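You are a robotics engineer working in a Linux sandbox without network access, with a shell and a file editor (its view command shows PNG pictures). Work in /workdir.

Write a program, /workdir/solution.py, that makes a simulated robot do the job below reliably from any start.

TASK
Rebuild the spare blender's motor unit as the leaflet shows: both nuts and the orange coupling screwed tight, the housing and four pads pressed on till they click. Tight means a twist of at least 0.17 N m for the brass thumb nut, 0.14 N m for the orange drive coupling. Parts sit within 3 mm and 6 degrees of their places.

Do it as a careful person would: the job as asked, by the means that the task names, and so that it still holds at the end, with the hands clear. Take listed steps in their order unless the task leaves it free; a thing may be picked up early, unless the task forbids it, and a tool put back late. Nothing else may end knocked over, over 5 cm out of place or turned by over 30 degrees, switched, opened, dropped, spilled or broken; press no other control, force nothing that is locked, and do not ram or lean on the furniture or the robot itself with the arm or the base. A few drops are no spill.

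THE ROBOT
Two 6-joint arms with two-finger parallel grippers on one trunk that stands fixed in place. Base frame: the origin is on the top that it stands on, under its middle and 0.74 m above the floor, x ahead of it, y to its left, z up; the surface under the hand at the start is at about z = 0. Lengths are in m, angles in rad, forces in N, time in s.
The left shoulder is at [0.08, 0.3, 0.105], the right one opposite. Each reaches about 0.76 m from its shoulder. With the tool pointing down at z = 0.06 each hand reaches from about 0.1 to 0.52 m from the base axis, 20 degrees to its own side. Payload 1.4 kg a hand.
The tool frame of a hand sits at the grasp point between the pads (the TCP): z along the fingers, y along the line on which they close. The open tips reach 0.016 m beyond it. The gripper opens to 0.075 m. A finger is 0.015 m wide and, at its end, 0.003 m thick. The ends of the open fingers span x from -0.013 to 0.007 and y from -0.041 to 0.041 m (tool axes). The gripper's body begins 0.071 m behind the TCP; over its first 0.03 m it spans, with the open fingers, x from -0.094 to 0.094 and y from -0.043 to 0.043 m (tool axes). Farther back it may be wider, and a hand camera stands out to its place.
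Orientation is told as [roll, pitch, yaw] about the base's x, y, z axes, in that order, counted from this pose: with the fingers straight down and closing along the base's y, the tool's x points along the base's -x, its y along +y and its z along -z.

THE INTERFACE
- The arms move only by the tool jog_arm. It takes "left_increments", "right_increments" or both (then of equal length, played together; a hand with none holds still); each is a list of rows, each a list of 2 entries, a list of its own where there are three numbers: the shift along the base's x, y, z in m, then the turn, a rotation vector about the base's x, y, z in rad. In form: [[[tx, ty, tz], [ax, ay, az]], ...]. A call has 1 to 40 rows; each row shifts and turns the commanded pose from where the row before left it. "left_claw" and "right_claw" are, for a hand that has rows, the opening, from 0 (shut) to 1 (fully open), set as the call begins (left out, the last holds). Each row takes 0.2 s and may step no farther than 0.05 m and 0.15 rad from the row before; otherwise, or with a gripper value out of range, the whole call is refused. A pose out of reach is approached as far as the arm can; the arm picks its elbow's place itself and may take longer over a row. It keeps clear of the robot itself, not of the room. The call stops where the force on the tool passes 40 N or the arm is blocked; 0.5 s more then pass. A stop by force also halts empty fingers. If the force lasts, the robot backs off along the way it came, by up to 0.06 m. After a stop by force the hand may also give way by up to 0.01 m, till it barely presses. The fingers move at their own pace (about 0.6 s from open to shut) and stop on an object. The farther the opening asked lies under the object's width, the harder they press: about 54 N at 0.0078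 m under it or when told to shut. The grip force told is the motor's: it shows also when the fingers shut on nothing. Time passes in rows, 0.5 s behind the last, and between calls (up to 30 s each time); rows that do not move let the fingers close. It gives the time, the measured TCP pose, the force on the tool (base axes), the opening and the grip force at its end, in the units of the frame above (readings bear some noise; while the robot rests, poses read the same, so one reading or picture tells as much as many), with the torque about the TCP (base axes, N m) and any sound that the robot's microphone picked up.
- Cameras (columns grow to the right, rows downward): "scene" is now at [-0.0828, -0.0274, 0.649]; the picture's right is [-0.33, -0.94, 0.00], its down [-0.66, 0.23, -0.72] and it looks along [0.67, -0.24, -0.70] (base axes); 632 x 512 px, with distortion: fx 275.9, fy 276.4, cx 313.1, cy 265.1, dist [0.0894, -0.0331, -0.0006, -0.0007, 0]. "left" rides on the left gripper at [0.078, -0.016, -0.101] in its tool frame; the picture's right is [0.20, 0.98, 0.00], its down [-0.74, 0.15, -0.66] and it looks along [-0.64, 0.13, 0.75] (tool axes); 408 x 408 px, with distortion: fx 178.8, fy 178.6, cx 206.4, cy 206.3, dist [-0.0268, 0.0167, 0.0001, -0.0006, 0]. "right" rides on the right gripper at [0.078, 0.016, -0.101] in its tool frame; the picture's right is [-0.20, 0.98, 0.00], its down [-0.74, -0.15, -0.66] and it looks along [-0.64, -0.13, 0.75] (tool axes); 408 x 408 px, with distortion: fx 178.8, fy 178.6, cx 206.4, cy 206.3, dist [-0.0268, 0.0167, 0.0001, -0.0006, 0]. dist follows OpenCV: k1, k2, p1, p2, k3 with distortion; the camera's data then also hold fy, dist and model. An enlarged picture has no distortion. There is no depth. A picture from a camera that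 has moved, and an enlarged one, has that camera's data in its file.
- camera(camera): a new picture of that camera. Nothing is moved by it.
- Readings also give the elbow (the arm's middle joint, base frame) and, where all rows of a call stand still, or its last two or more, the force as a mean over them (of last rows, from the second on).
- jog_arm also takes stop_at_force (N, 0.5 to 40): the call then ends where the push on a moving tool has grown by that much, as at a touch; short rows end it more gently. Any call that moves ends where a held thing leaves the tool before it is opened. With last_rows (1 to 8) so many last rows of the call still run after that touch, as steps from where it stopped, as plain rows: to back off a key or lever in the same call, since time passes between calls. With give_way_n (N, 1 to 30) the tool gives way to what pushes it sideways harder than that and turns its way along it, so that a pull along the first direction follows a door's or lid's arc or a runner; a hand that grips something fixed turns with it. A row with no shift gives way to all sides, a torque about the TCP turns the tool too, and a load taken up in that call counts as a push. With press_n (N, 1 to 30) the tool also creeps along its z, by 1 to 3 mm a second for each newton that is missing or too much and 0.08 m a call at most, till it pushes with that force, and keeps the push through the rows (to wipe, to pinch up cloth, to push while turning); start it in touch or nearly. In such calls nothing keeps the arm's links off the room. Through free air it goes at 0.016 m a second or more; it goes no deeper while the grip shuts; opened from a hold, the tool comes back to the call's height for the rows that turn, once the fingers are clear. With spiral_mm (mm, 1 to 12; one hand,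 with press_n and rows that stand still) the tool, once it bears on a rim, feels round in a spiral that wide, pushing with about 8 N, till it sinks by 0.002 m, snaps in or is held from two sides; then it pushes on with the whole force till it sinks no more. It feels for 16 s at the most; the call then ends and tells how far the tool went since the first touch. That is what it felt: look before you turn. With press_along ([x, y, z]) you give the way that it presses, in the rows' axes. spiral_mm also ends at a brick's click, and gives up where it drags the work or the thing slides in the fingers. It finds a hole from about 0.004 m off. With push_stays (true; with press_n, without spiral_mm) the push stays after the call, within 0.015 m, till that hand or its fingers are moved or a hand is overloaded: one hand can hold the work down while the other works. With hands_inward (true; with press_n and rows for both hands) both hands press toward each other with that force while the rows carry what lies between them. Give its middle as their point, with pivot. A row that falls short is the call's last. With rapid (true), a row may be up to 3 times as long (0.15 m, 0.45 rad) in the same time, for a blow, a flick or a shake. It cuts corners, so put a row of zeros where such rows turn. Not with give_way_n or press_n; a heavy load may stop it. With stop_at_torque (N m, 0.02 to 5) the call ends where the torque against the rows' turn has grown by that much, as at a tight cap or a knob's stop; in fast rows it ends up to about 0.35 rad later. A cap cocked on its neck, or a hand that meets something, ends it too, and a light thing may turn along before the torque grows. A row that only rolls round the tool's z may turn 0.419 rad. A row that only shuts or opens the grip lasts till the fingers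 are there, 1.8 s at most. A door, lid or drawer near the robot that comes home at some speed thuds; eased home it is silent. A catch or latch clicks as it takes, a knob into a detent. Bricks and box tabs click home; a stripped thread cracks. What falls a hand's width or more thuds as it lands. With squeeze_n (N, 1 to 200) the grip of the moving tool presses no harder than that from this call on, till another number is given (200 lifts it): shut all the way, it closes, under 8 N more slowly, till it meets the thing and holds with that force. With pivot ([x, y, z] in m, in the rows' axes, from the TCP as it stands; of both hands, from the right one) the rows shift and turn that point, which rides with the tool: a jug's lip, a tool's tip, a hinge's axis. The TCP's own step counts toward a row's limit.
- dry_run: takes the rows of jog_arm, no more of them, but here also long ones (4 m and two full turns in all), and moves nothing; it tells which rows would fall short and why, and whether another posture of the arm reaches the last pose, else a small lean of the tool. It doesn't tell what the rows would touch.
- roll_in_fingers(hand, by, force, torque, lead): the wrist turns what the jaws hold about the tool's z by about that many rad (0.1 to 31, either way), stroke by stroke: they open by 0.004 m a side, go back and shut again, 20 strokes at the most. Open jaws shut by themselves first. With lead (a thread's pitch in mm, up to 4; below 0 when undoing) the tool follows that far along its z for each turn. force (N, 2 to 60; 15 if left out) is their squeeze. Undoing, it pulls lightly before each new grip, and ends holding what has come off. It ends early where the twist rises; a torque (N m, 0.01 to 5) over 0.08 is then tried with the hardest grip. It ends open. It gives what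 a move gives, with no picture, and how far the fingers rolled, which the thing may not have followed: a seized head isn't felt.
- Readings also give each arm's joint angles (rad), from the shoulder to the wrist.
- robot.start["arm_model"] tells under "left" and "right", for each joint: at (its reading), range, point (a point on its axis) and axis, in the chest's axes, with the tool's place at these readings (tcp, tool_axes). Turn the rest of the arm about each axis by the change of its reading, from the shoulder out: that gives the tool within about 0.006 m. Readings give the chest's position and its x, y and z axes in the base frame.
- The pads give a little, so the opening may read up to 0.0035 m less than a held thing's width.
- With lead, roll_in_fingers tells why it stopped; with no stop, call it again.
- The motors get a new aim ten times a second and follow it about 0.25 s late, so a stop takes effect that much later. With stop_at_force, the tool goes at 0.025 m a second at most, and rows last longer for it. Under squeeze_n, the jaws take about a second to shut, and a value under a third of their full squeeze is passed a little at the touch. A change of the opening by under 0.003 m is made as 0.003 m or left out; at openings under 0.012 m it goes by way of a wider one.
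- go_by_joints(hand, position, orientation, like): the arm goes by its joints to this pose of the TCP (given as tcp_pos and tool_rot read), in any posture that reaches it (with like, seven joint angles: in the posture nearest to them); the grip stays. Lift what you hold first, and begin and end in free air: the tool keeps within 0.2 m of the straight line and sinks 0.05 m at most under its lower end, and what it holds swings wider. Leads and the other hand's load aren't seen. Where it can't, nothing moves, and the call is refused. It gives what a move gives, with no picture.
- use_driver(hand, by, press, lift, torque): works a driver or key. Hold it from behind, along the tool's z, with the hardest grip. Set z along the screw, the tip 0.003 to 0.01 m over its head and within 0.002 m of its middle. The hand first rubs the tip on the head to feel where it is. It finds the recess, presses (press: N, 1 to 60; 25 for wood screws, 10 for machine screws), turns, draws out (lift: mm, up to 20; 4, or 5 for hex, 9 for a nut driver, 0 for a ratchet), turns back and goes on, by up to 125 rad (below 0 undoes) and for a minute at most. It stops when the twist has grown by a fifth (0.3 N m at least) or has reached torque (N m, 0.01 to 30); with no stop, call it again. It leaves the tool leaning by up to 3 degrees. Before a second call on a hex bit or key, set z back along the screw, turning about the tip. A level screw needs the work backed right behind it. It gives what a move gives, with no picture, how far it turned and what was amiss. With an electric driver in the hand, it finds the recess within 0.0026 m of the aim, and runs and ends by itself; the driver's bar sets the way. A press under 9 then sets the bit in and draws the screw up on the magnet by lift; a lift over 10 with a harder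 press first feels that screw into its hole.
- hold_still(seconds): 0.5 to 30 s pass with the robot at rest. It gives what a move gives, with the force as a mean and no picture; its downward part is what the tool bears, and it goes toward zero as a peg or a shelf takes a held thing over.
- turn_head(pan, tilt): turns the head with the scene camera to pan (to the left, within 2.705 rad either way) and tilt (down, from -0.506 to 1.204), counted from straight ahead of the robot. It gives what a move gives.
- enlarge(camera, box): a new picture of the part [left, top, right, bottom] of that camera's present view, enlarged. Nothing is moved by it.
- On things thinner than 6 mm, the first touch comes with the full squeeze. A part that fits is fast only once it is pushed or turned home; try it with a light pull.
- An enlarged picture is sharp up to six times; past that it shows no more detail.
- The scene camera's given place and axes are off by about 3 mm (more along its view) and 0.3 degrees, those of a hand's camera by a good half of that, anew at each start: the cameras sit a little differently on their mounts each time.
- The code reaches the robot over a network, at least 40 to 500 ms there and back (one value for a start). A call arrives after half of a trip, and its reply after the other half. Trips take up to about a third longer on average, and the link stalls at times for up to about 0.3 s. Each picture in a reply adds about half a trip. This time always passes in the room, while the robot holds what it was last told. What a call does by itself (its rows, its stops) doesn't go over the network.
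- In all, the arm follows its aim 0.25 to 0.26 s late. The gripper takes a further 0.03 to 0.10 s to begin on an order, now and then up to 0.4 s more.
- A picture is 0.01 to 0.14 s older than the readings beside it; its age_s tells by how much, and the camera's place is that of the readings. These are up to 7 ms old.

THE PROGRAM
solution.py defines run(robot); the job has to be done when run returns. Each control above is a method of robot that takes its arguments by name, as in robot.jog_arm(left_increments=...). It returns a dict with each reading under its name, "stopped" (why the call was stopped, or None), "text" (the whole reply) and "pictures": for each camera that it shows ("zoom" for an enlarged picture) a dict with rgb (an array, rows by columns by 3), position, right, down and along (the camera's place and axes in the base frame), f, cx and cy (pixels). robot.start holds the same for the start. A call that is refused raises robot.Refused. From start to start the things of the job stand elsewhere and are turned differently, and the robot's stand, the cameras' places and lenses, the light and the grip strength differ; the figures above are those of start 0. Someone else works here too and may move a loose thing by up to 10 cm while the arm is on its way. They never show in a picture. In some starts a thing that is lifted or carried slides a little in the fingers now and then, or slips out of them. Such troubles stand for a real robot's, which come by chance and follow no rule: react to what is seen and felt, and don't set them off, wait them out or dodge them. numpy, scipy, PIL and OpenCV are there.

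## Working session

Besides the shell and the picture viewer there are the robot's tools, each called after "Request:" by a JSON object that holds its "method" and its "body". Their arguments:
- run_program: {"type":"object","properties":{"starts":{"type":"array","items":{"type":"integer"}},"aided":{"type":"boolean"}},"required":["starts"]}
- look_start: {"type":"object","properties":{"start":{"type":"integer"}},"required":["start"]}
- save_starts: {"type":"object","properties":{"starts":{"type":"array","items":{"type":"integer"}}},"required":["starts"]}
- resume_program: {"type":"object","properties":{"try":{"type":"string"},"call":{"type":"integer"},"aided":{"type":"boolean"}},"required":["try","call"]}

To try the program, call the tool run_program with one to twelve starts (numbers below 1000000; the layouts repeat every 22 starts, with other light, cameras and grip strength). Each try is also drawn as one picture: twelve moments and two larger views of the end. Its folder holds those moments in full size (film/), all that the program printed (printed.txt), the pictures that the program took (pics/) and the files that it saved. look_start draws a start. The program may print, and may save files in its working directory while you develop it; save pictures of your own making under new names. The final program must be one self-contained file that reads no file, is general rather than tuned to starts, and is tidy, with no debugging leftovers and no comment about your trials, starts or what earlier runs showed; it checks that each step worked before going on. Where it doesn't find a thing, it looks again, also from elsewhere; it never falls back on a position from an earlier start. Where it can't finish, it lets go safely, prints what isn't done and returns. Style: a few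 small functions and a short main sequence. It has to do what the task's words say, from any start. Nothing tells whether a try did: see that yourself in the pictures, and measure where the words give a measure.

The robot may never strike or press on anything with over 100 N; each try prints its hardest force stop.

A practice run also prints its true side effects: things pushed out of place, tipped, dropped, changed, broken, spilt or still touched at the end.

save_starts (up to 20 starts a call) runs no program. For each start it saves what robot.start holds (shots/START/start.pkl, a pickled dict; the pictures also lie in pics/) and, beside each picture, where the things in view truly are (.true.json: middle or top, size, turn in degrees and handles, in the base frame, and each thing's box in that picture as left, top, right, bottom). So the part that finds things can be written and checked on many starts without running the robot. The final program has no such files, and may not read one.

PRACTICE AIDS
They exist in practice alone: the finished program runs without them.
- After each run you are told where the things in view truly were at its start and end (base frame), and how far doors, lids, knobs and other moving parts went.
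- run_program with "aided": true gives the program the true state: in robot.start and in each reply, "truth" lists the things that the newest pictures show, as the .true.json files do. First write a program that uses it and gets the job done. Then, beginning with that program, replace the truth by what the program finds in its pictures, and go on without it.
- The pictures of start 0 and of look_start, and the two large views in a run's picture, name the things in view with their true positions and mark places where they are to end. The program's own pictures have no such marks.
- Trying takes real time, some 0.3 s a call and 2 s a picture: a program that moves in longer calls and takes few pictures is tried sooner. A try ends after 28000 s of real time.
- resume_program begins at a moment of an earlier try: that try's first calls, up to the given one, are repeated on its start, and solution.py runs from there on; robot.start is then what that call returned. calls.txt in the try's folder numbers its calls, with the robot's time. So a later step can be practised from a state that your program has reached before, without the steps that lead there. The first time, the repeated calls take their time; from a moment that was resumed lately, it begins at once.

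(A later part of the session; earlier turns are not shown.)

```bash
cd /workdir && cat src/d_arm.py src/e_plan.py
```

```text
from c_search import *  # dev


# ---------------------------------------------------------------- an arm

JOINTS = [0, 1, 3, 4, 5, 6]
REST = np.array([0, 0, 1, 1, 1, 0]) * np.pi / 2  # the joint angles at which AXES and LINKS are given
AXES = np.eye(3)[[2, 1, 1, 1, 0, 2]]
LINKS = np.array([(20, 0, 0), (0, 0, 264), (245, 0, 60), (0, 0, -74), (0, 0, 0), (-44, 0, -166.3)]) * MM
FRICTION = np.array([0.0045, 0.011, 0.01, 0.0055, 0.0045, 0.006])  # how far each joint trails its aim
STIFFNESS = np.array([80, 80, 80, 10, 10, 10])  # N m for each rad that a joint is off its aim
FULL_OPENING = 0.075
SPARE = 0.016  # how much wider than a part the fingers open for it


class Arm:
    """One arm. Its joint readings are off by offsets, which it learns from what its camera sees."""

    def __init__(self, robot, side, readings, sounds):
        self.robot, self.side, self.readings, self.sounds = robot, side, readings, sounds
        model = robot.start["arm_model"][side]
        self.limits = np.array(model["range"])[JOINTS]
        self.base = np.array([*model["point"][0][:2], 0]) + robot.start["chest position"]
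        mirror = np.sign(model["axis"][0][2])
        self.signs = np.array([mirror, 1, 1, 1, -mirror, -mirror])
        self.offsets, self.doubt = np.zeros(6), np.eye(6) * 0.03 ** 2
        self.mount = inv(self.forward(self.q)[0]) @ camera_pose(robot.start["pictures"][side])
        self.aim = self.q
        self.held = self.hold = self.taken_at = None

    @property
    def q(self):
        """The joint readings, made finer by the reading of the tool's place."""
        q = np.array(self.readings[self.side + "_joint angles"])[JOINTS]
        T, J = self.forward(q)
        return q + 0.7 * np.linalg.pinv(J[:3]) @ (self.readings[self.side + "_tcp_pos"] - T[:3, 3])

    @property
    def opening(self):
        return self.readings[self.side + "_grip_width"]

    @property
    def tool(self):
        return self.tool_at(self.q)

    def tool_at(self, q):
        return self.forward(q + self.offsets)[0]

    def bearing(self, point):
        return np.arctan2(point[1] - self.base[1], point[0] - self.base[0])

    def forward(self, q):
        """The tool's pose at these joint angles, and its Jacobian."""
        R, points, axes = np.eye(3), [self.base], []
        for axis, link, angle in zip(AXES * self.signs[:, None], LINKS, q - REST):
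            axes.append(R @ axis)
            R = R @ turn(axis * angle)
            points.append(points[-1] + R @ link)
        return pose(points[-1], R @ DOWN), np.c_[np.cross(axes, points[-1] - np.array(points[:-1])), axes].T

    def solve(self, T):
        """The joint readings at which the tool is truly at T, and how far they stay inside their limits."""
        wrist = T[:3, 3] - T[:3, :3] @ DOWN @ LINKS[5]
        bearing = self.bearing(wrist)
        back = turn((0, 0, -bearing))
        R = back @ T[:3, :3] @ DOWN
        pitch, lean, roll = np.arctan2(R[0, 2], R[2, 2]), np.arcsin(-R[1, 2]), np.arctan2(R[1, 0], R[1, 1])
        x, _, z = back @ (wrist - self.base) - LINKS[0] - turn((0, pitch, 0)) @ LINKS[3]
        upper, fore = norm(LINKS[1:3], axis=1)
        cosine = (x * x + z * z - upper ** 2 - fore ** 2) / (2 * upper * fore)
        bend = np.arccos(np.clip(cosine, -1, 1))
        shoulder = np.arctan2(x, z) - np.arctan2(fore * np.sin(bend), upper + fore * np.cos(bend))
        elbow = bend - np.arctan2(LINKS[2, 0], LINKS[2, 2])
        q = REST + self.signs * (bearing, shoulder, elbow, pitch - shoulder - elbow, lean, roll) - self.offsets
        return q, min(0.9 - cosine, *(q - self.limits[:, 0]), *(self.limits[:, 1] - q))

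    def learn(self, seen, known, doubt):
        """Improve the offsets from a thing seen at one pose and known, within doubt (shift, turn), at another."""
        tool, J = self.forward(self.q + self.offsets)
        J[:3] += np.cross(J[3:].T, seen[:3, 3] - tool[:3, 3]).T
        gain = self.doubt @ J.T @ inv(J @ self.doubt @ J.T + np.diag(np.square(doubt)))
        self.offsets = self.offsets + gain @ gap(seen, known)
        self.doubt = self.doubt - gain @ J @ self.doubt
        return self.tool @ inv(tool) @ seen

    # -- moving

    def call(self, control, **arguments):
        """Use a control, listening to what happens and watching that what is held stays in the fingers."""
        try:
            reply = getattr(self.robot, control)(**arguments)
        except self.robot.Refused as refusal:
            raise Trouble(f"the {self.side} arm refused a move: {refusal}") from refusal
        self.readings.update(reply)
        self.sounds += re.findall("snap|pop", " ".join(re.findall("heard:.*", reply["text"])))
        if self.held and (self.opening < self.held.width / 2 or "left the tool" in (reply["stopped"] or "")):
            lost, self.held = self.held, None
            self.grip(lost.width + SPARE)
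            raise Fall(f"the {lost} slipped out of the fingers")
        return reply

    def play(self, path, pace=0.035, spin=0.14, opening=None, origin=None, **options):
        """Jog through these joint readings, from origin or from where the arm is; tells why it stopped, if it did."""
        path = [self.q if origin is None else origin, *path]
        rows, poses = [], [self.forward(q)[0] for q in path]
        for A, B in zip(poses, poses[1:]):
            step = gap(A, B)
            n = int(max(norm(step[:3]) / pace, norm(step[3:]) / spin)) + 1
            rows += [[list(step[:3] / n), list(step[3:] / n)]] * n
        if opening is not None:
            options[self.side + "_claw"] = float(np.clip(opening / FULL_OPENING, 0, 1))
        for i in range(0, len(rows), 40):
            reply = self.call("jog_arm", **{self.side + "_increments": rows[i:i + 40]}, **options)
            if reply["stopped"]:
                break
        self.aim = self.q if reply["stopped"] else self.aim + path[-1] - path[0]
        return reply["stopped"] or ""

    def joints_for(self, T):
        q, slack = self.solve(T)
        if slack < -0.03:
            raise Trouble(f"the {self.side} arm cannot reach {np.round(T[:3, 3], 3)}")
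        return q

    def move(self, *poses, **options):
        return self.play([self.joints_for(T) for T in poses], **options)

    def glide(self, poses, **options):
        """Follow the poses closely, each joint aiming ahead by what its friction takes. Relax before the first."""
        path = np.array([self.joints_for(T) for T in poses])
        return self.play(path + FRICTION * np.tanh(np.gradient(path, axis=0) / 0.003), origin=self.aim, **options)

    def grip(self, opening, squeeze=200):
        self.play([self.q], opening=opening, squeeze_n=squeeze)

    def give(self, q):
        """How far the joints' aims have to lead for each newton of a push straight down."""
        return -self.forward(q + self.offsets)[1][2] / STIFFNESS

    def strength(self, q):
        """The hardest push down that the arm can give at these joint angles."""
        return min(35, 0.12 / -(self.forward(q + self.offsets)[1][2] @ self.give(q)))

    def push(self, least):
        """Push straight down, harder and harder till a click is heard, and ease off again."""
        self.relax()
        q, snaps = self.aim, self.sounds.count("snap")
        for force in np.linspace(least - 8, min(least + 10, self.strength(q)), 5):
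            stopped = self.play([q + self.give(q) * force] * 2, 0.008, 0.04, origin=self.aim)
            note("pushed", force, gap(self.tool_at(q), self.tool), self.readings[self.side + "_ft_force"])
            if stopped or self.sounds.count("snap") > snaps:
                break
        self.relax()

    def relax(self):
        """Make the arm aim at where it is, so that it no longer pushes or springs on when it comes free."""
        aim, now = self.q, [self.readings[f"{self.side}_{name}"] for name in ("tcp_pos", "tool_rot", "joint angles")]
        self.call("go_by_joints", hand=self.side, position=list(now[0]), orientation=list(now[1]), like=list(now[2]))
        self.aim = aim

    def line_up(self, T, within, tries=6):
        """Bring the tool to T from above, again and again till the joints' friction leaves it close enough."""
        q = self.joints_for(T)
        back = np.sign(self.solve(raised(T, 0.005))[0] - q) * (0, 0.03, 0.03, 0.02, 0, 0) + (0.02, 0, 0, 0, 0.02, 0.02)
        for attempt in range(tries):
            self.play([q + back * share for share in (1, 1, 0.5, 0.25, 0.125, 0)])
            miss = gap(self.tool, T)
            if norm(miss[:2]) < within * (1 + 0.15 * attempt) and abs(miss[2]) < 0.0015:
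                break
        note("line_up", attempt, miss)

    # -- seeing

    def bodies(self):
        return [planes @ inv(self.tool) for planes in hand_hulls(round(self.opening / MM))[1]]

    def view(self, points, margin=0.01):
        """An enlarged picture from the hand's camera that holds these points."""
        wide = self.robot.start["pictures"][self.side]
        return zoom(self.robot, self.side, wide, self.tool @ self.mount, points, margin, self.bodies()[:3])

    def find_mount(self):
        """Measure where the camera sits, from the edges of the open fingers."""
        tool, wires = self.tool, finger_wires(self.opening / MM)
        view = self.view(apply(tool, box((-0.007, -0.045, -0.035), (0.007, 0.045, TIP))), 0.004)
        view.blockers = []
        T, score = fit(view, wires, tool, (0.003, 0.003, 0.002, 0.002), 0.004)
        if score > 0.4:
            self.mount = inv(T) @ tool @ self.mount
from d_arm import *  # dev


# ---------------------------------------------------------------- planning

HOVER = 0.014  # how far over its guide a part arrives
AROUND = np.arange(-9, 10) * 0.2


def room(tool, opening, points, load=None):
    """The clearance between these points and the hand, with the planes of what it carries."""
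    corners, planes = hand_hulls(round(opening / MM))
    local = apply(inv(tool), points)
    near = local[np.einsum("ij,ij->i", local, local) < 0.2 ** 2]
    high = apply(tool, corners[corners[:, 2] < 0])[:, 2].min() - MAT
    return min(high, clearance(near, planes + ([] if load is None else [load])))


def grasp(part, T, yaw, tilt):
    """The tool pose that holds a part which stands at T."""
    tips = part.tips + 0.006 * abs(np.sin(tilt))
    overlap = min((part.top - tips) / 2, 0.007)
    middle = pointing(T[:3, 3] + (0, 0, tips + overlap), yaw, tilt)
    return middle @ pose((0.001, 0, overlap / np.cos(tilt) - TIP))


def awkwardness(arm, tool, lift, opening, points):
    """What it costs to work at this tool pose, coming from lift higher up; infinite where the arm cannot."""
    q, slack = arm.solve(tool)
    if slack < 0.06 or (slack := min(slack, arm.solve(raised(tool, lift))[1])) < 0.04:
        return np.inf
    free = min(room(raised(tool, dz), opening, points) for dz in (0, lift / 2))
    blind = clearance(apply(inv(tool), points), [SIGHT]) < 0
    return (0.15 * abs(q[5]) + 2 * max(0, 0.15 - slack) + 0.3 * blind
            + 40 * max(0, 0.012 - free) + 1000 * max(0, 0.001 - free))


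def plan_grip(arm, part, start, goal, lift, points):
    """The cost and the tool poses (at start, at goal) of the best way to move a part; it ends coming down by lift."""
    best = (np.inf, None, None)
    nearby = [points[norm(points[:, :2] - T[:2, 3], axis=1) < 0.16] for T in (start, goal)]
    picks = yaw_of(start) + part.across + np.array([0, np.pi]) if part.across else arm.bearing(start[:3, 3]) + AROUND
    for tilt in np.arange(0, 1.05, 0.1):
        @functools.cache
        def option(at_goal, yaw):
            tool = grasp(part, goal if at_goal else start, yaw, tilt)
            return awkwardness(arm, tool, lift if at_goal else 0.04, part.width + SPARE, nearby[at_goal]), tool

        for yaw in picks if tilt < best[0] else ():
            cost, pick = option(False, yaw)
            if cost + tilt < best[0]:
                yaws = (yaw + yaw_of(goal) - yaw_of(start) + np.arange(0, 6, part.period) if part.period
                        else arm.bearing(goal[:3, 3]) + AROUND)
                more, place = min((option(True, y) for y in yaws), key=lambda o: o[0])
                best = min(best, (cost + more + tilt, pick, place), key=lambda o: o[0])
    return best


def span(part, hold):
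    """How wide a part is between the fingers when it is held like this."""
    x, y, z = apply(hold, part.surface).T
    return 2 * abs(y[(z < TIP) & (x < 0.008) & (x > 0.7 * (z - TIP) - 0.008)]).max(initial=0)


def crosswise_grips(thing):
    """The tool poses that grip a fallen thing across its axis, the fingers level with each other, and its width."""
    part, step = thing.part, np.pi / (2 if thing.part.across else 12)
    point = apply(thing.T, np.array([0, 0, 0.003 if part is FAN else (part.tips + part.top) / 2]))
    lines = [thing.T[:3, :2] @ (np.cos(a), np.sin(a)) for a in np.arange(0, 6.2, step)]
    for x, y, z in lines:
        for tilt in np.arange(-0.9, 0.95, 0.1) if abs(z) <= min(abs(line[2]) for line in lines) + 0.05 else ():
            tool = pointing(point, np.arctan2(-x, y), tilt) @ pose((0.001, 0, 0.004 - TIP))
            width = span(part, inv(tool) @ thing.T)
            if 0 < width < 0.06:
                yield tool, width


def plan_turn(arm, thing, spot, points):
    """The best way to stand a fallen thing up at the spot, or else to lay it down there: cost, pick, place, width."""
    part, best = thing.part, (np.inf, None, None, None)
    picks = [(awkwardness(arm, tool, 0.04, width + SPARE, points), tool, width)
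             for tool, width in crosswise_grips(thing)]
    places = [pointing((0, 0, 0), arm.bearing(spot) + yaw, tilt)
              for yaw in (-1.6, -1.2, 1.2, 1.6) for tilt in np.arange(-1.1, 1.15, 0.1)]
    for (cost, pick, width), place in itertools.product(sorted(picks, key=lambda p: p[0]), places):
        hold = inv(pick) @ thing.T
        R = (place @ hold)[:3, :3]
        lean = np.arccos(np.clip(R[2, 2], -1, 1))
        cost += lean if lean < (1.3 if part is FAN else 0.3) else 3 + 3 * abs(lean - 1.5)
        if cost < best[0]:
            place = laid(part, R, spot) @ inv(hold)
            short = max(0, 0.006 - room(place, width, points))
            cost += 30 * short + awkwardness(arm, raised(place, short), 0.03, width + SPARE, points)
            best = min(best, (cost, pick, raised(place, short), width), key=lambda o: o[0])
    return best
```

```bash
cd /workdir && cat src/f_bench.py src/g_job.py
```

```text
from e_plan import *  # dev


# ---------------------------------------------------------------- the bench: what is where, and getting there

PARKED = np.array([0, -0.6, 1.4, 0.8, np.pi / 2, 0])  # hands up, out of the scene camera's way
MAST = Solid(-5, 0, 0, 400, 30, flare=20).surface
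SHOULDER = Solid(0, 0, 0, 200, 75).surface
WORTH = 15  # the least that a true sighting of a fallen part is worth


def fences(places):
    """Points round the parts' area that keep the hands off whatever stands beside and behind it."""
    (_, y0), (x1, y1) = np.min(places, 0) / MM, np.max(places, 0) / MM
    walls = [Solid(350, y1 + 75, 0, 95, 1, (220, 30)), Solid(300, y0 - 135, 0, 400, 1, (300, 4)),
             Solid(x1 + 95, (y0 + y1) / 2, 0, 260, 1, (4, (y1 - y0) / 2))]
    return np.vstack([wall.surface for wall in walls])


class Bench:
    def __init__(self, robot):
        self.robot, self.readings, self.sounds = robot, dict(robot.start), []
        self.arms = [Arm(robot, side, self.readings, self.sounds) for side in ("left", "right")]
        self.fixed = np.vstack([MAST] + [SHOULDER + (*arm.base[:2], 0) for arm in self.arms])
        self.things, self.mats, self.wide, self.first_view = [], [], None, None
        self.calibrated = self.upset = False

    @property
    def clicks(self):
        """How many push fits are home: each snaps as it goes in, and pops if it comes out again."""
        return self.sounds.count("snap") - self.sounds.count("pop")

    def all(self, part, seated=False):
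        return [t for t in self.things if t.part is part and t.seated == seated]

    def built(self, part):
        return self.all(part, seated=True)[0]

    def ground(self, T):
        return MAT * any(cv2.pointPolygonTest(mat, tuple(T[:2, 3]), False) > 0 for mat in self.mats)

    def landing(self, view, point):
        """Where the line of sight to a point of a fallen part passes just over the unit's tops or the bench."""
        for thing in [t for t in reversed(self.things) if t.seated and t.part.radius > 0.05]:
            face = thing.part.shape[0]
            z = thing.T[2, 3] + face.size[3] * MM
            place = view.slid(pose(point), z + 0.008)[:3, 3] - (0, 0, 0.008)
            if clearance(place[None], bodies([face], thing.T)) < 0.002:
                return place
        return np.r_[point[:2], self.ground(pose(point))]

    def obstacles(self, without=None):
        skip = [without] + [arm.held for arm in self.arms]
        return np.vstack([self.fixed] + [t.surface() for t in self.things if t not in skip])

    def put(self, thing, T):
        """Note a new pose; what is built in moves with the unit."""
        change = T @ inv(thing.T)
        for t in [t for t in self.things if t.seated] if thing.seated else [thing]:
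            t.T = change @ t.T

    # -- seeing

    def scene(self, points, margin):
        """An enlarged picture from the scene camera that holds these points."""
        blockers = [b for arm in self.arms for b in arm.bodies()]
        return zoom(self.robot, "scene", self.wide, camera_pose(self.wide), points, margin, blockers)

    def park(self):
        for arm in self.arms:
            if self.things:
                self.travel(arm, PARKED, FULL_OPENING)
            else:
                arm.play(np.linspace(arm.q - (0, 0.3, 0, 0, 0, 0), PARKED, 16), opening=FULL_OPENING)
                arm.find_mount()

    def survey(self):
        """Raise the hands, and find the unit and all the parts that are still to be built in."""
        self.park()
        self.robot.turn_head(pan=-0.1, tilt=1.0)
        self.wide = self.robot.camera(camera="scene")["pictures"]["scene"]
        view = panorama(self.scene)
        self.mats, self.first_view = self.mats or find_mats(view), self.first_view or view
        earlier = [t for t in self.things if t.sure and t.stands]
        self.things = [t for t in self.things if t.seated]
        if self.things:
            self.follow_unit(view)
        for part in PARTS:
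            wanted = len(part.seats) - len(self.all(part, seated=True))
            for T in sightings(view, part, self.ground, wanted):
                self.things.append(Thing(part, T))
                if self.upset and not any(t.part is part and norm(gap(t.T, T)[:2]) < 0.006 for t in earlier):
                    self.things[-1].sure = False
        note("survey", view, self.things)
        if not self.all(CHASSIS, seated=True):
            self.things.append(Thing(CHASSIS, upright(self.search(CHASSIS).T, 0)))

    def follow_unit(self, view):
        """Find the chassis again, or the housing once that covers it."""
        cover = (self.all(HOUSING, seated=True) or self.all(CHASSIS, seated=True))[0]
        places = [cover.T] + [T @ standing(0, 0, 0, yaw) for T, _ in spots(view, cover.part, cover.z, 2)
                              for yaw in np.arange(4) * np.pi / 2]
        T, score = max((self.locate(view, cover, (0.01, 0.003, 0.005, 0.05), 0.012, T) for T in places),
                       key=lambda f: f[1] - 0.04 * min(1, abs(gap(f[0], cover.T)[5])))
        note("unit", cover, view, T, score)
        if score > 0.45:
            self.put(cover, view.slid(upright(T), cover.z))
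        view.blockers += [grown(b, 0.005) for t in self.things for b in t.bodies()]

    def locate(self, view, thing, doubt, reach, near=None):
        """Fit a thing to a view, allowing for what stands round it and for what the hands hold."""
        held = [arm.held for arm in self.arms if arm.held]
        for arm in self.arms:
            if arm.held:
                arm.held.T = arm.tool @ arm.hold
        others = [t for t in self.things if t is not thing and norm(gap(t.T, thing.T)[:2]) < 0.2]
        shape = thing.part.shape + [Shield(b @ thing.T) for t in others if t not in held for b in t.bodies()]
        carried = [b for t in others if t in held for b in t.bodies()]
        start, fits = thing.T if near is None else near, []
        for dz in np.array([0, 0.5, -0.5, 1, -1]) * doubt[1] if doubt[1] > 0.003 else [0]:
            T, score = fit(view, shape, pose(view.T[:3, 2] * dz) @ start, doubt, reach, carried)
            fits.append(fit(view, shape, T, doubt, 0.005, carried) if reach > 0.01 else (T, score))
            if fits[-1][1] > 0.65:
                break
        return max(fits, key=lambda f: f[1])

    def look(self, arm, thing, reach, anchor=False):
        """Measure a thing with the arm's camera; if its height is known, improve the arm's offsets by it."""
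        big, fallen = thing.part.radius > 0.05, thing.z is None
        view = arm.view(thing.surface(), reach)
        T, score = self.locate(view, thing, (reach, reach, 0.05 if anchor or fallen else 0.012, 0.05), reach)
        note("look", thing, view, T, score)
        if score < 0.45:
            raise Trouble(f"the {thing} is not where it was")
        if fallen:
            return self.put(thing, T)
        side, level = 0.004 if anchor else 0.008 if reach > 0.01 else 1, 0.003 if big else 1
        T = arm.learn(T, upright(thing.T, thing.z), (side, side, 0.0015, level, level, 0.006 if anchor else 1))
        view.T = arm.tool @ arm.mount
        if not anchor:
            self.put(thing, T if big else upright(view.slid(T, thing.z)))

    def look_at_held(self, arm):
        """Measure how the held thing sits in the fingers, leaving out its sides, which they squash."""
        thing = arm.held
        view = arm.view(apply(arm.tool @ arm.hold, thing.part.surface), 0.008)
        view.blockers = [grown(b, 0.002) for b in view.blockers]
        T, score = self.locate(view, thing, (0.002, 0.002, 0.02, 0.03), 0.004)
        note("held", thing, view, T, score)
        if score < 0.25:
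            raise Trouble(f"the {thing} is not in the fingers as it was")
        thing.T, arm.hold = T, inv(arm.tool) @ T
        return view

    def calibrate(self):
        """Fence the parts' area in, and learn each arm's offsets from the large part nearest to it."""
        self.fixed = np.vstack([self.fixed, fences([t.T[:2, 3] for t in self.things])])
        large = [t for t in self.things if t.part.radius > 0.05]
        for arm in self.arms:
            thing = min(large, key=lambda t: norm(t.T[:2, 3] - arm.base[:2]) + 0.1 * (t.part is not CHASSIS))
            for yaw in (0, 0.5):
                self.visit(arm, thing.T[:3, 3], yaw)
                self.look(arm, thing, 0.035, anchor=True)
                note("offsets", arm.offsets)
        self.calibrated = True

    def inspect(self, part, point):
        """The part as it lies near this point of the ground, judged from three sides; None if it is not there."""
        arm = min(self.arms, key=lambda arm: abs(norm(point[:2] - arm.base[:2]) - 0.33))
        seen, turns, reach = [], [], 0.02 + part.size / 2
        for yaw in (0, 0.9, -0.9):
            with contextlib.suppress(Trouble):
                self.visit(arm, point + (0, 0, part.size), yaw)
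                view = arm.view(point[None] + (0, 0, part.size / 2), part.size + reach)
                view.blockers += [grown(b, 0.001) for t in self.things for b in t.bodies()]
                found = ways_to_lie(view, part, point, reach)
                note("lying", Thing(part, found[0][0]), view, found[0][0], found[0][1] / 100, point, reach)
                if found[0][1] > WORTH:
                    middle = apply(found[0][0], part.middle)
                    seen, turns = seen + [(view, middle)], turns + [T[:3, :3] for T, _ in found]
                    point, reach = np.r_[middle[:2], point[2]], 0.012 + part.size / 4
        if len(seen) < 2:
            return None
        verdicts = [[judge(view, part, pose(middle - R @ part.middle, R), 0.006) for view, middle in seen]
                    for R in turns]
        best = max(verdicts, key=lambda fits: sum(worth for _, worth in fits))
        note("verdicts", str(sorted({(round(sum(w for _, w in v)), round(np.degrees(np.arccos(v[0][0][2, 2])))) for v in verdicts})[::-1]))
        return Thing(part, max(best, key=lambda f: f[1])[0], fallen=True)

    def views(self):
        """Views of the bench, each with an earlier one if there is any: the scene camera's, then the hands'."""
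        self.park()
        yield panorama(self.scene), self.first_view
        for arm, reach, yaw in itertools.product(self.arms, (0.3, 0.46), (0.2, -0.4, -1)):
            with contextlib.suppress(Trouble):
                self.visit(arm, arm.base + turn((0, 0, yaw * np.sign(arm.base[1]))) @ (reach, 0, 0.03))
                yield panorama(arm.view), None

    def search(self, part):
        """Look for a part that is not where it should be, from one place after another."""
        tried, known = [], [t.T for t in self.things if t.part is part]
        for view, before in self.views():
            view.blockers += [grown(b, 0.005) for t in self.things for b in t.bodies()]
            points = [self.landing(view, point) for point in patches(view, part, before, known, 3 if before else 1)]
            for point in points + [T[:3, 3] for T in sightings(view, part, self.ground, 1)]:
                note("candidate", part.name, point)
                if all(norm(point - other) > 0.02 for other in tried):
                    tried.append(point)
                    if thing := self.inspect(part, point):
                        return thing
        raise Trouble(f"no {part.name} is to be found")

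    # -- moving

    def visit(self, arm, point, yaw=0.0):
        """Hold the hand's camera over whatever stands at a point, turned by yaw from the arm's own bearing."""
        points, yaw = self.obstacles(), yaw + arm.bearing(point)
        near = points[len(self.fixed):]
        top = near[norm(near[:, :2] - point[:2], axis=1) < 0.06, 2].max(initial=point[2])
        for height, tilt in itertools.product((0.06, 0.09, 0.12), np.arange(0.1, 1, 0.1)):
            T = pointing((point[0] - 0.06 * np.cos(yaw), point[1] - 0.06 * np.sin(yaw), top + height), yaw, tilt)
            q, slack = arm.solve(T)
            if slack > 0.1 and room(T, arm.opening, points) > 0.012:
                return self.travel(arm, q)
        raise Trouble(f"the {arm.side} arm cannot look at {np.round(point, 3)}")

    def travel(self, arm, end, opening=None):
        """Go to these joint angles, lifting the arm as high as the things on the way need."""
        for other in self.arms:
            if other is not arm and end is not PARKED and abs(other.q - PARKED).max() > 0.1:
                self.travel(other, PARKED)
        start, points, wide = arm.q, self.obstacles(), max(arm.opening, opening or 0)
        load = arm.held and arm.held.part.envelope @ inv(arm.hold)
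        line = np.linspace(start, end, int(abs(end - start).max() / 0.07) + 2)

        def free(q):
            tool = arm.tool_at(q)
            low = apply(tool @ arm.hold, arm.held.part.surface)[:, 2].min() if arm.held else tool[2, 3] - TIP
            return min(room(tool, wide, points, load), low - MAT)

        ends = [(arm.tool_at(q)[:3, 3], free(q)) for q in (start, end)]

        def lack(q):
            wanted = min(0.025, *(0.7 * c + 0.3 * norm(arm.tool_at(q)[:3, 3] - p) for p, c in ends))
            return max(0, wanted - free(q))

        def lifted(angles):
            return line - np.outer(np.clip(line[:, 1] - PARKED[1], 0, angles), np.eye(6)[1])

        angles = np.array([0.35] if end is PARKED else [0, 0.07, 0.15, 0.25, 0.35, 0.5])
        costs = np.array([[lack(q) + 0.01 * angle for q in lifted(angle)] for angle in angles])
        lift = angles[costs.max(1).argmin()]
        if arm.held:  # what is carried stays low, and rises only over what is in its way
            apart = abs(np.subtract.outer(range(len(line)), range(len(line))))
            lift = np.maximum(0.05, (angles[costs.argmin(0)] - 0.05 * np.maximum(apart - 1, 0)).max(1))
        arm.play([*lifted(lift), end], opening=opening)
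        arm.doubt += np.eye(6) * (0.006 * abs(end - start).max()) ** 2
        note("travel", arm.side, np.max(lift), max(map(lack, lifted(lift))), gap(arm.tool_at(end), arm.tool))
        if norm(gap(arm.tool, arm.tool_at(end))[:3]) > 0.03:
            raise Trouble(f"the {arm.side} arm was stopped on its way")
from f_bench import *  # dev


# ---------------------------------------------------------------- handling parts

GUIDES = {FAN: MOTOR, RING: HOUSING, WASHER: HOUSING, COUPLING: HOUSING, PAD: HOUSING}  # else the chassis


def take(bench, arm, thing, planned):
    """Grip a thing with the tool placed on it as planned, and lift it."""
    part, on_it = thing.part, inv(thing.T) @ planned
    away, over = (np.array([0, 0, 1]), part.top - part.tips) if thing.stands else (-planned[:3, 2], 0.025)
    bench.travel(arm, arm.joints_for(pose(away * (over + 0.02)) @ planned), opening=thing.width + SPARE)
    bench.look(arm, thing, 0.025)
    arm.line_up(pose(away * (over + 0.006)) @ thing.T @ on_it, 0.003)
    bench.look(arm, thing, 0.004)
    T = thing.T @ on_it
    for _ in range(3):
        arm.move(T, pace=0.006)
        if norm(gap(arm.tool, T)[:3]) < 0.0018:
            break
    note("at grip", gap(T, arm.tool))
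    arm.grip(0, part.squeeze)
    note("gripped", arm.opening, arm.readings[arm.side + "_finger_force"], gap(T, arm.tool))
    if abs(arm.opening - thing.width + 0.002) > 0.004:
        arm.grip(thing.width + SPARE)
        raise Fall(f"the fingers did not close on the {thing}")
    arm.held, arm.hold, arm.taken_at = thing, inv(arm.tool) @ thing.T, (thing.T, T)
    arm.hold[1, 3] = 0
    arm.move(raised(arm.tool, 0.025), pace=0.01)


def let_go(arm):
    thing = arm.held
    thing.T, arm.held = arm.tool @ arm.hold, None
    arm.grip(thing.width + SPARE)
    arm.move(raised(arm.tool, thing.part.top - thing.part.tips + 0.015), pace=0.01)


def tool_for(arm, T, planned):
    """The tool pose that puts the held thing at T, turned as near to the plan as its shape allows."""
    yaw, period = yaw_of(inv(T) @ planned @ arm.hold), arm.held.part.period
    return T @ standing(0, 0, 0, yaw - (wrap(yaw, period) if period else 0)) @ inv(arm.hold)


def set_down(bench, arm, spot, planned):
    """Put the held thing down at this pose."""
    thing = arm.held
    bench.travel(arm, arm.joints_for(tool_for(arm, raised(spot, 0.02), planned)))
    arm.move(tool_for(arm, raised(spot, 0.008), planned), pace=0.006)
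    arm.move(tool_for(arm, raised(spot, -0.006), planned), pace=0.004)
    note("set down", gap(spot, arm.tool @ arm.hold), arm.readings[arm.side + "_ft_force"])
    arm.relax()
    let_go(arm)
    if thing.z is not None:
        thing.T, thing.z = upright(thing.T, spot[2, 3]), spot[2, 3]


def relay_spot(bench, thing):
    """A free, level place for the thing that both arms reach well."""
    points = bench.obstacles(thing)[::5]
    places = [standing(x, y, 0) for x in np.arange(0.12, 0.3, 0.02) for y in np.arange(-0.14, 0.15, 0.02)]

    def cost(T):
        edge = min([abs(cv2.pointPolygonTest(mat, tuple(T[:2, 3]), True)) for mat in bench.mats], default=1)
        free = min(norm(points[:, :2] - T[:2, 3], axis=1).min() - 0.11, edge - 0.045, 0)
        return max(norm(T[:2, 3] - arm.base[:2]) for arm in bench.arms) - 10 * free

    T = min(places, key=cost)
    return raised(T, bench.ground(T))


def choose_grip(bench, thing, goal, lift):
    """The arm and the tool poses for moving a thing to its goal; out of easy reach, it is passed on first."""
    points = bench.obstacles(thing)

    def best(start, end, height):
        return min(((*plan_grip(arm, thing.part, start, end, height, points), arm) for arm in bench.arms),
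                   key=lambda plan: plan[0])

    cost, pick, place, arm = best(thing.T, goal, lift)
    note("plan", thing, arm.side, cost)
    if cost > 0.6 and thing.part.radius < 0.05 and thing.part is not WASHER:
        spot = relay_spot(bench, thing)
        first, second = best(thing.T, spot, 0.03), best(spot, goal, lift)
        note("relay", spot[:3, 3], first[0], second[0])
        if first[0] + second[0] < cost - 0.25:
            _, pick, place, arm = first
            take(bench, arm, thing, pick)
            set_down(bench, arm, spot, place)
            cost, pick, place, arm = best(thing.T, goal, lift)
    if cost > 5:
        raise Trouble(f"no arm can bring the {thing} to its place")
    return arm, pick, place


def recover(bench, part):
    """Find a part that is missing, and stand it up if it has fallen over."""
    thing = bench.search(part)
    for _ in range(4):
        bench.things.append(thing)
        if thing.stands:
            return
        spot, points = relay_spot(bench, thing)[:3, 3], bench.obstacles(thing)
        cost, pick, place, thing.width, arm = min(((*plan_turn(arm, thing, spot, points), arm) for arm in bench.arms),
                                                  key=lambda plan: plan[0])
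        note("turn", thing, arm.side, cost, thing.width, spot)
        if cost > 8:
            raise Trouble(f"no hand gets at the fallen {thing}")
        rest = place @ inv(pick) @ thing.T
        note("leans", str(np.round(np.degrees(np.arccos([thing.T[2, 2], -pick[2, 2], -place[2, 2], rest[2, 2]])))))
        take(bench, arm, thing, pick)
        set_down(bench, arm, rest, place)
        bench.things.remove(thing)
        thing = bench.inspect(part, spot) or bench.search(part)
    raise Trouble(f"the {thing} does not stay upright")


def watch_housing(bench, arm):
    """Measure the held housing and the chassis with the scene camera, as the housing blinds the hand's."""
    housing, chassis, T = arm.held, bench.built(CHASSIS), arm.tool @ arm.hold
    view = bench.scene(np.vstack([apply(T, HOUSING.surface), chassis.surface()]), 0.015)
    if T[2, 3] > 0.1:
        T, score = bench.locate(view, chassis, (0.01, 0.002, 0.002, 0.02), 0.025)
        note("scene", chassis, view, T, score)
        if score < 0.4:
            raise Trouble("the chassis is not where it was")
        bench.put(chassis, upright(T))
    T, score = bench.locate(view, housing, (0.005, 0.005, 0.03, 0.03), 0.025)
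    note("scene", housing, view, T, score)
    if score < 0.4:
        raise Trouble("the housing is not in the fingers as it was")
    arm.hold = inv(arm.tool) @ T
```

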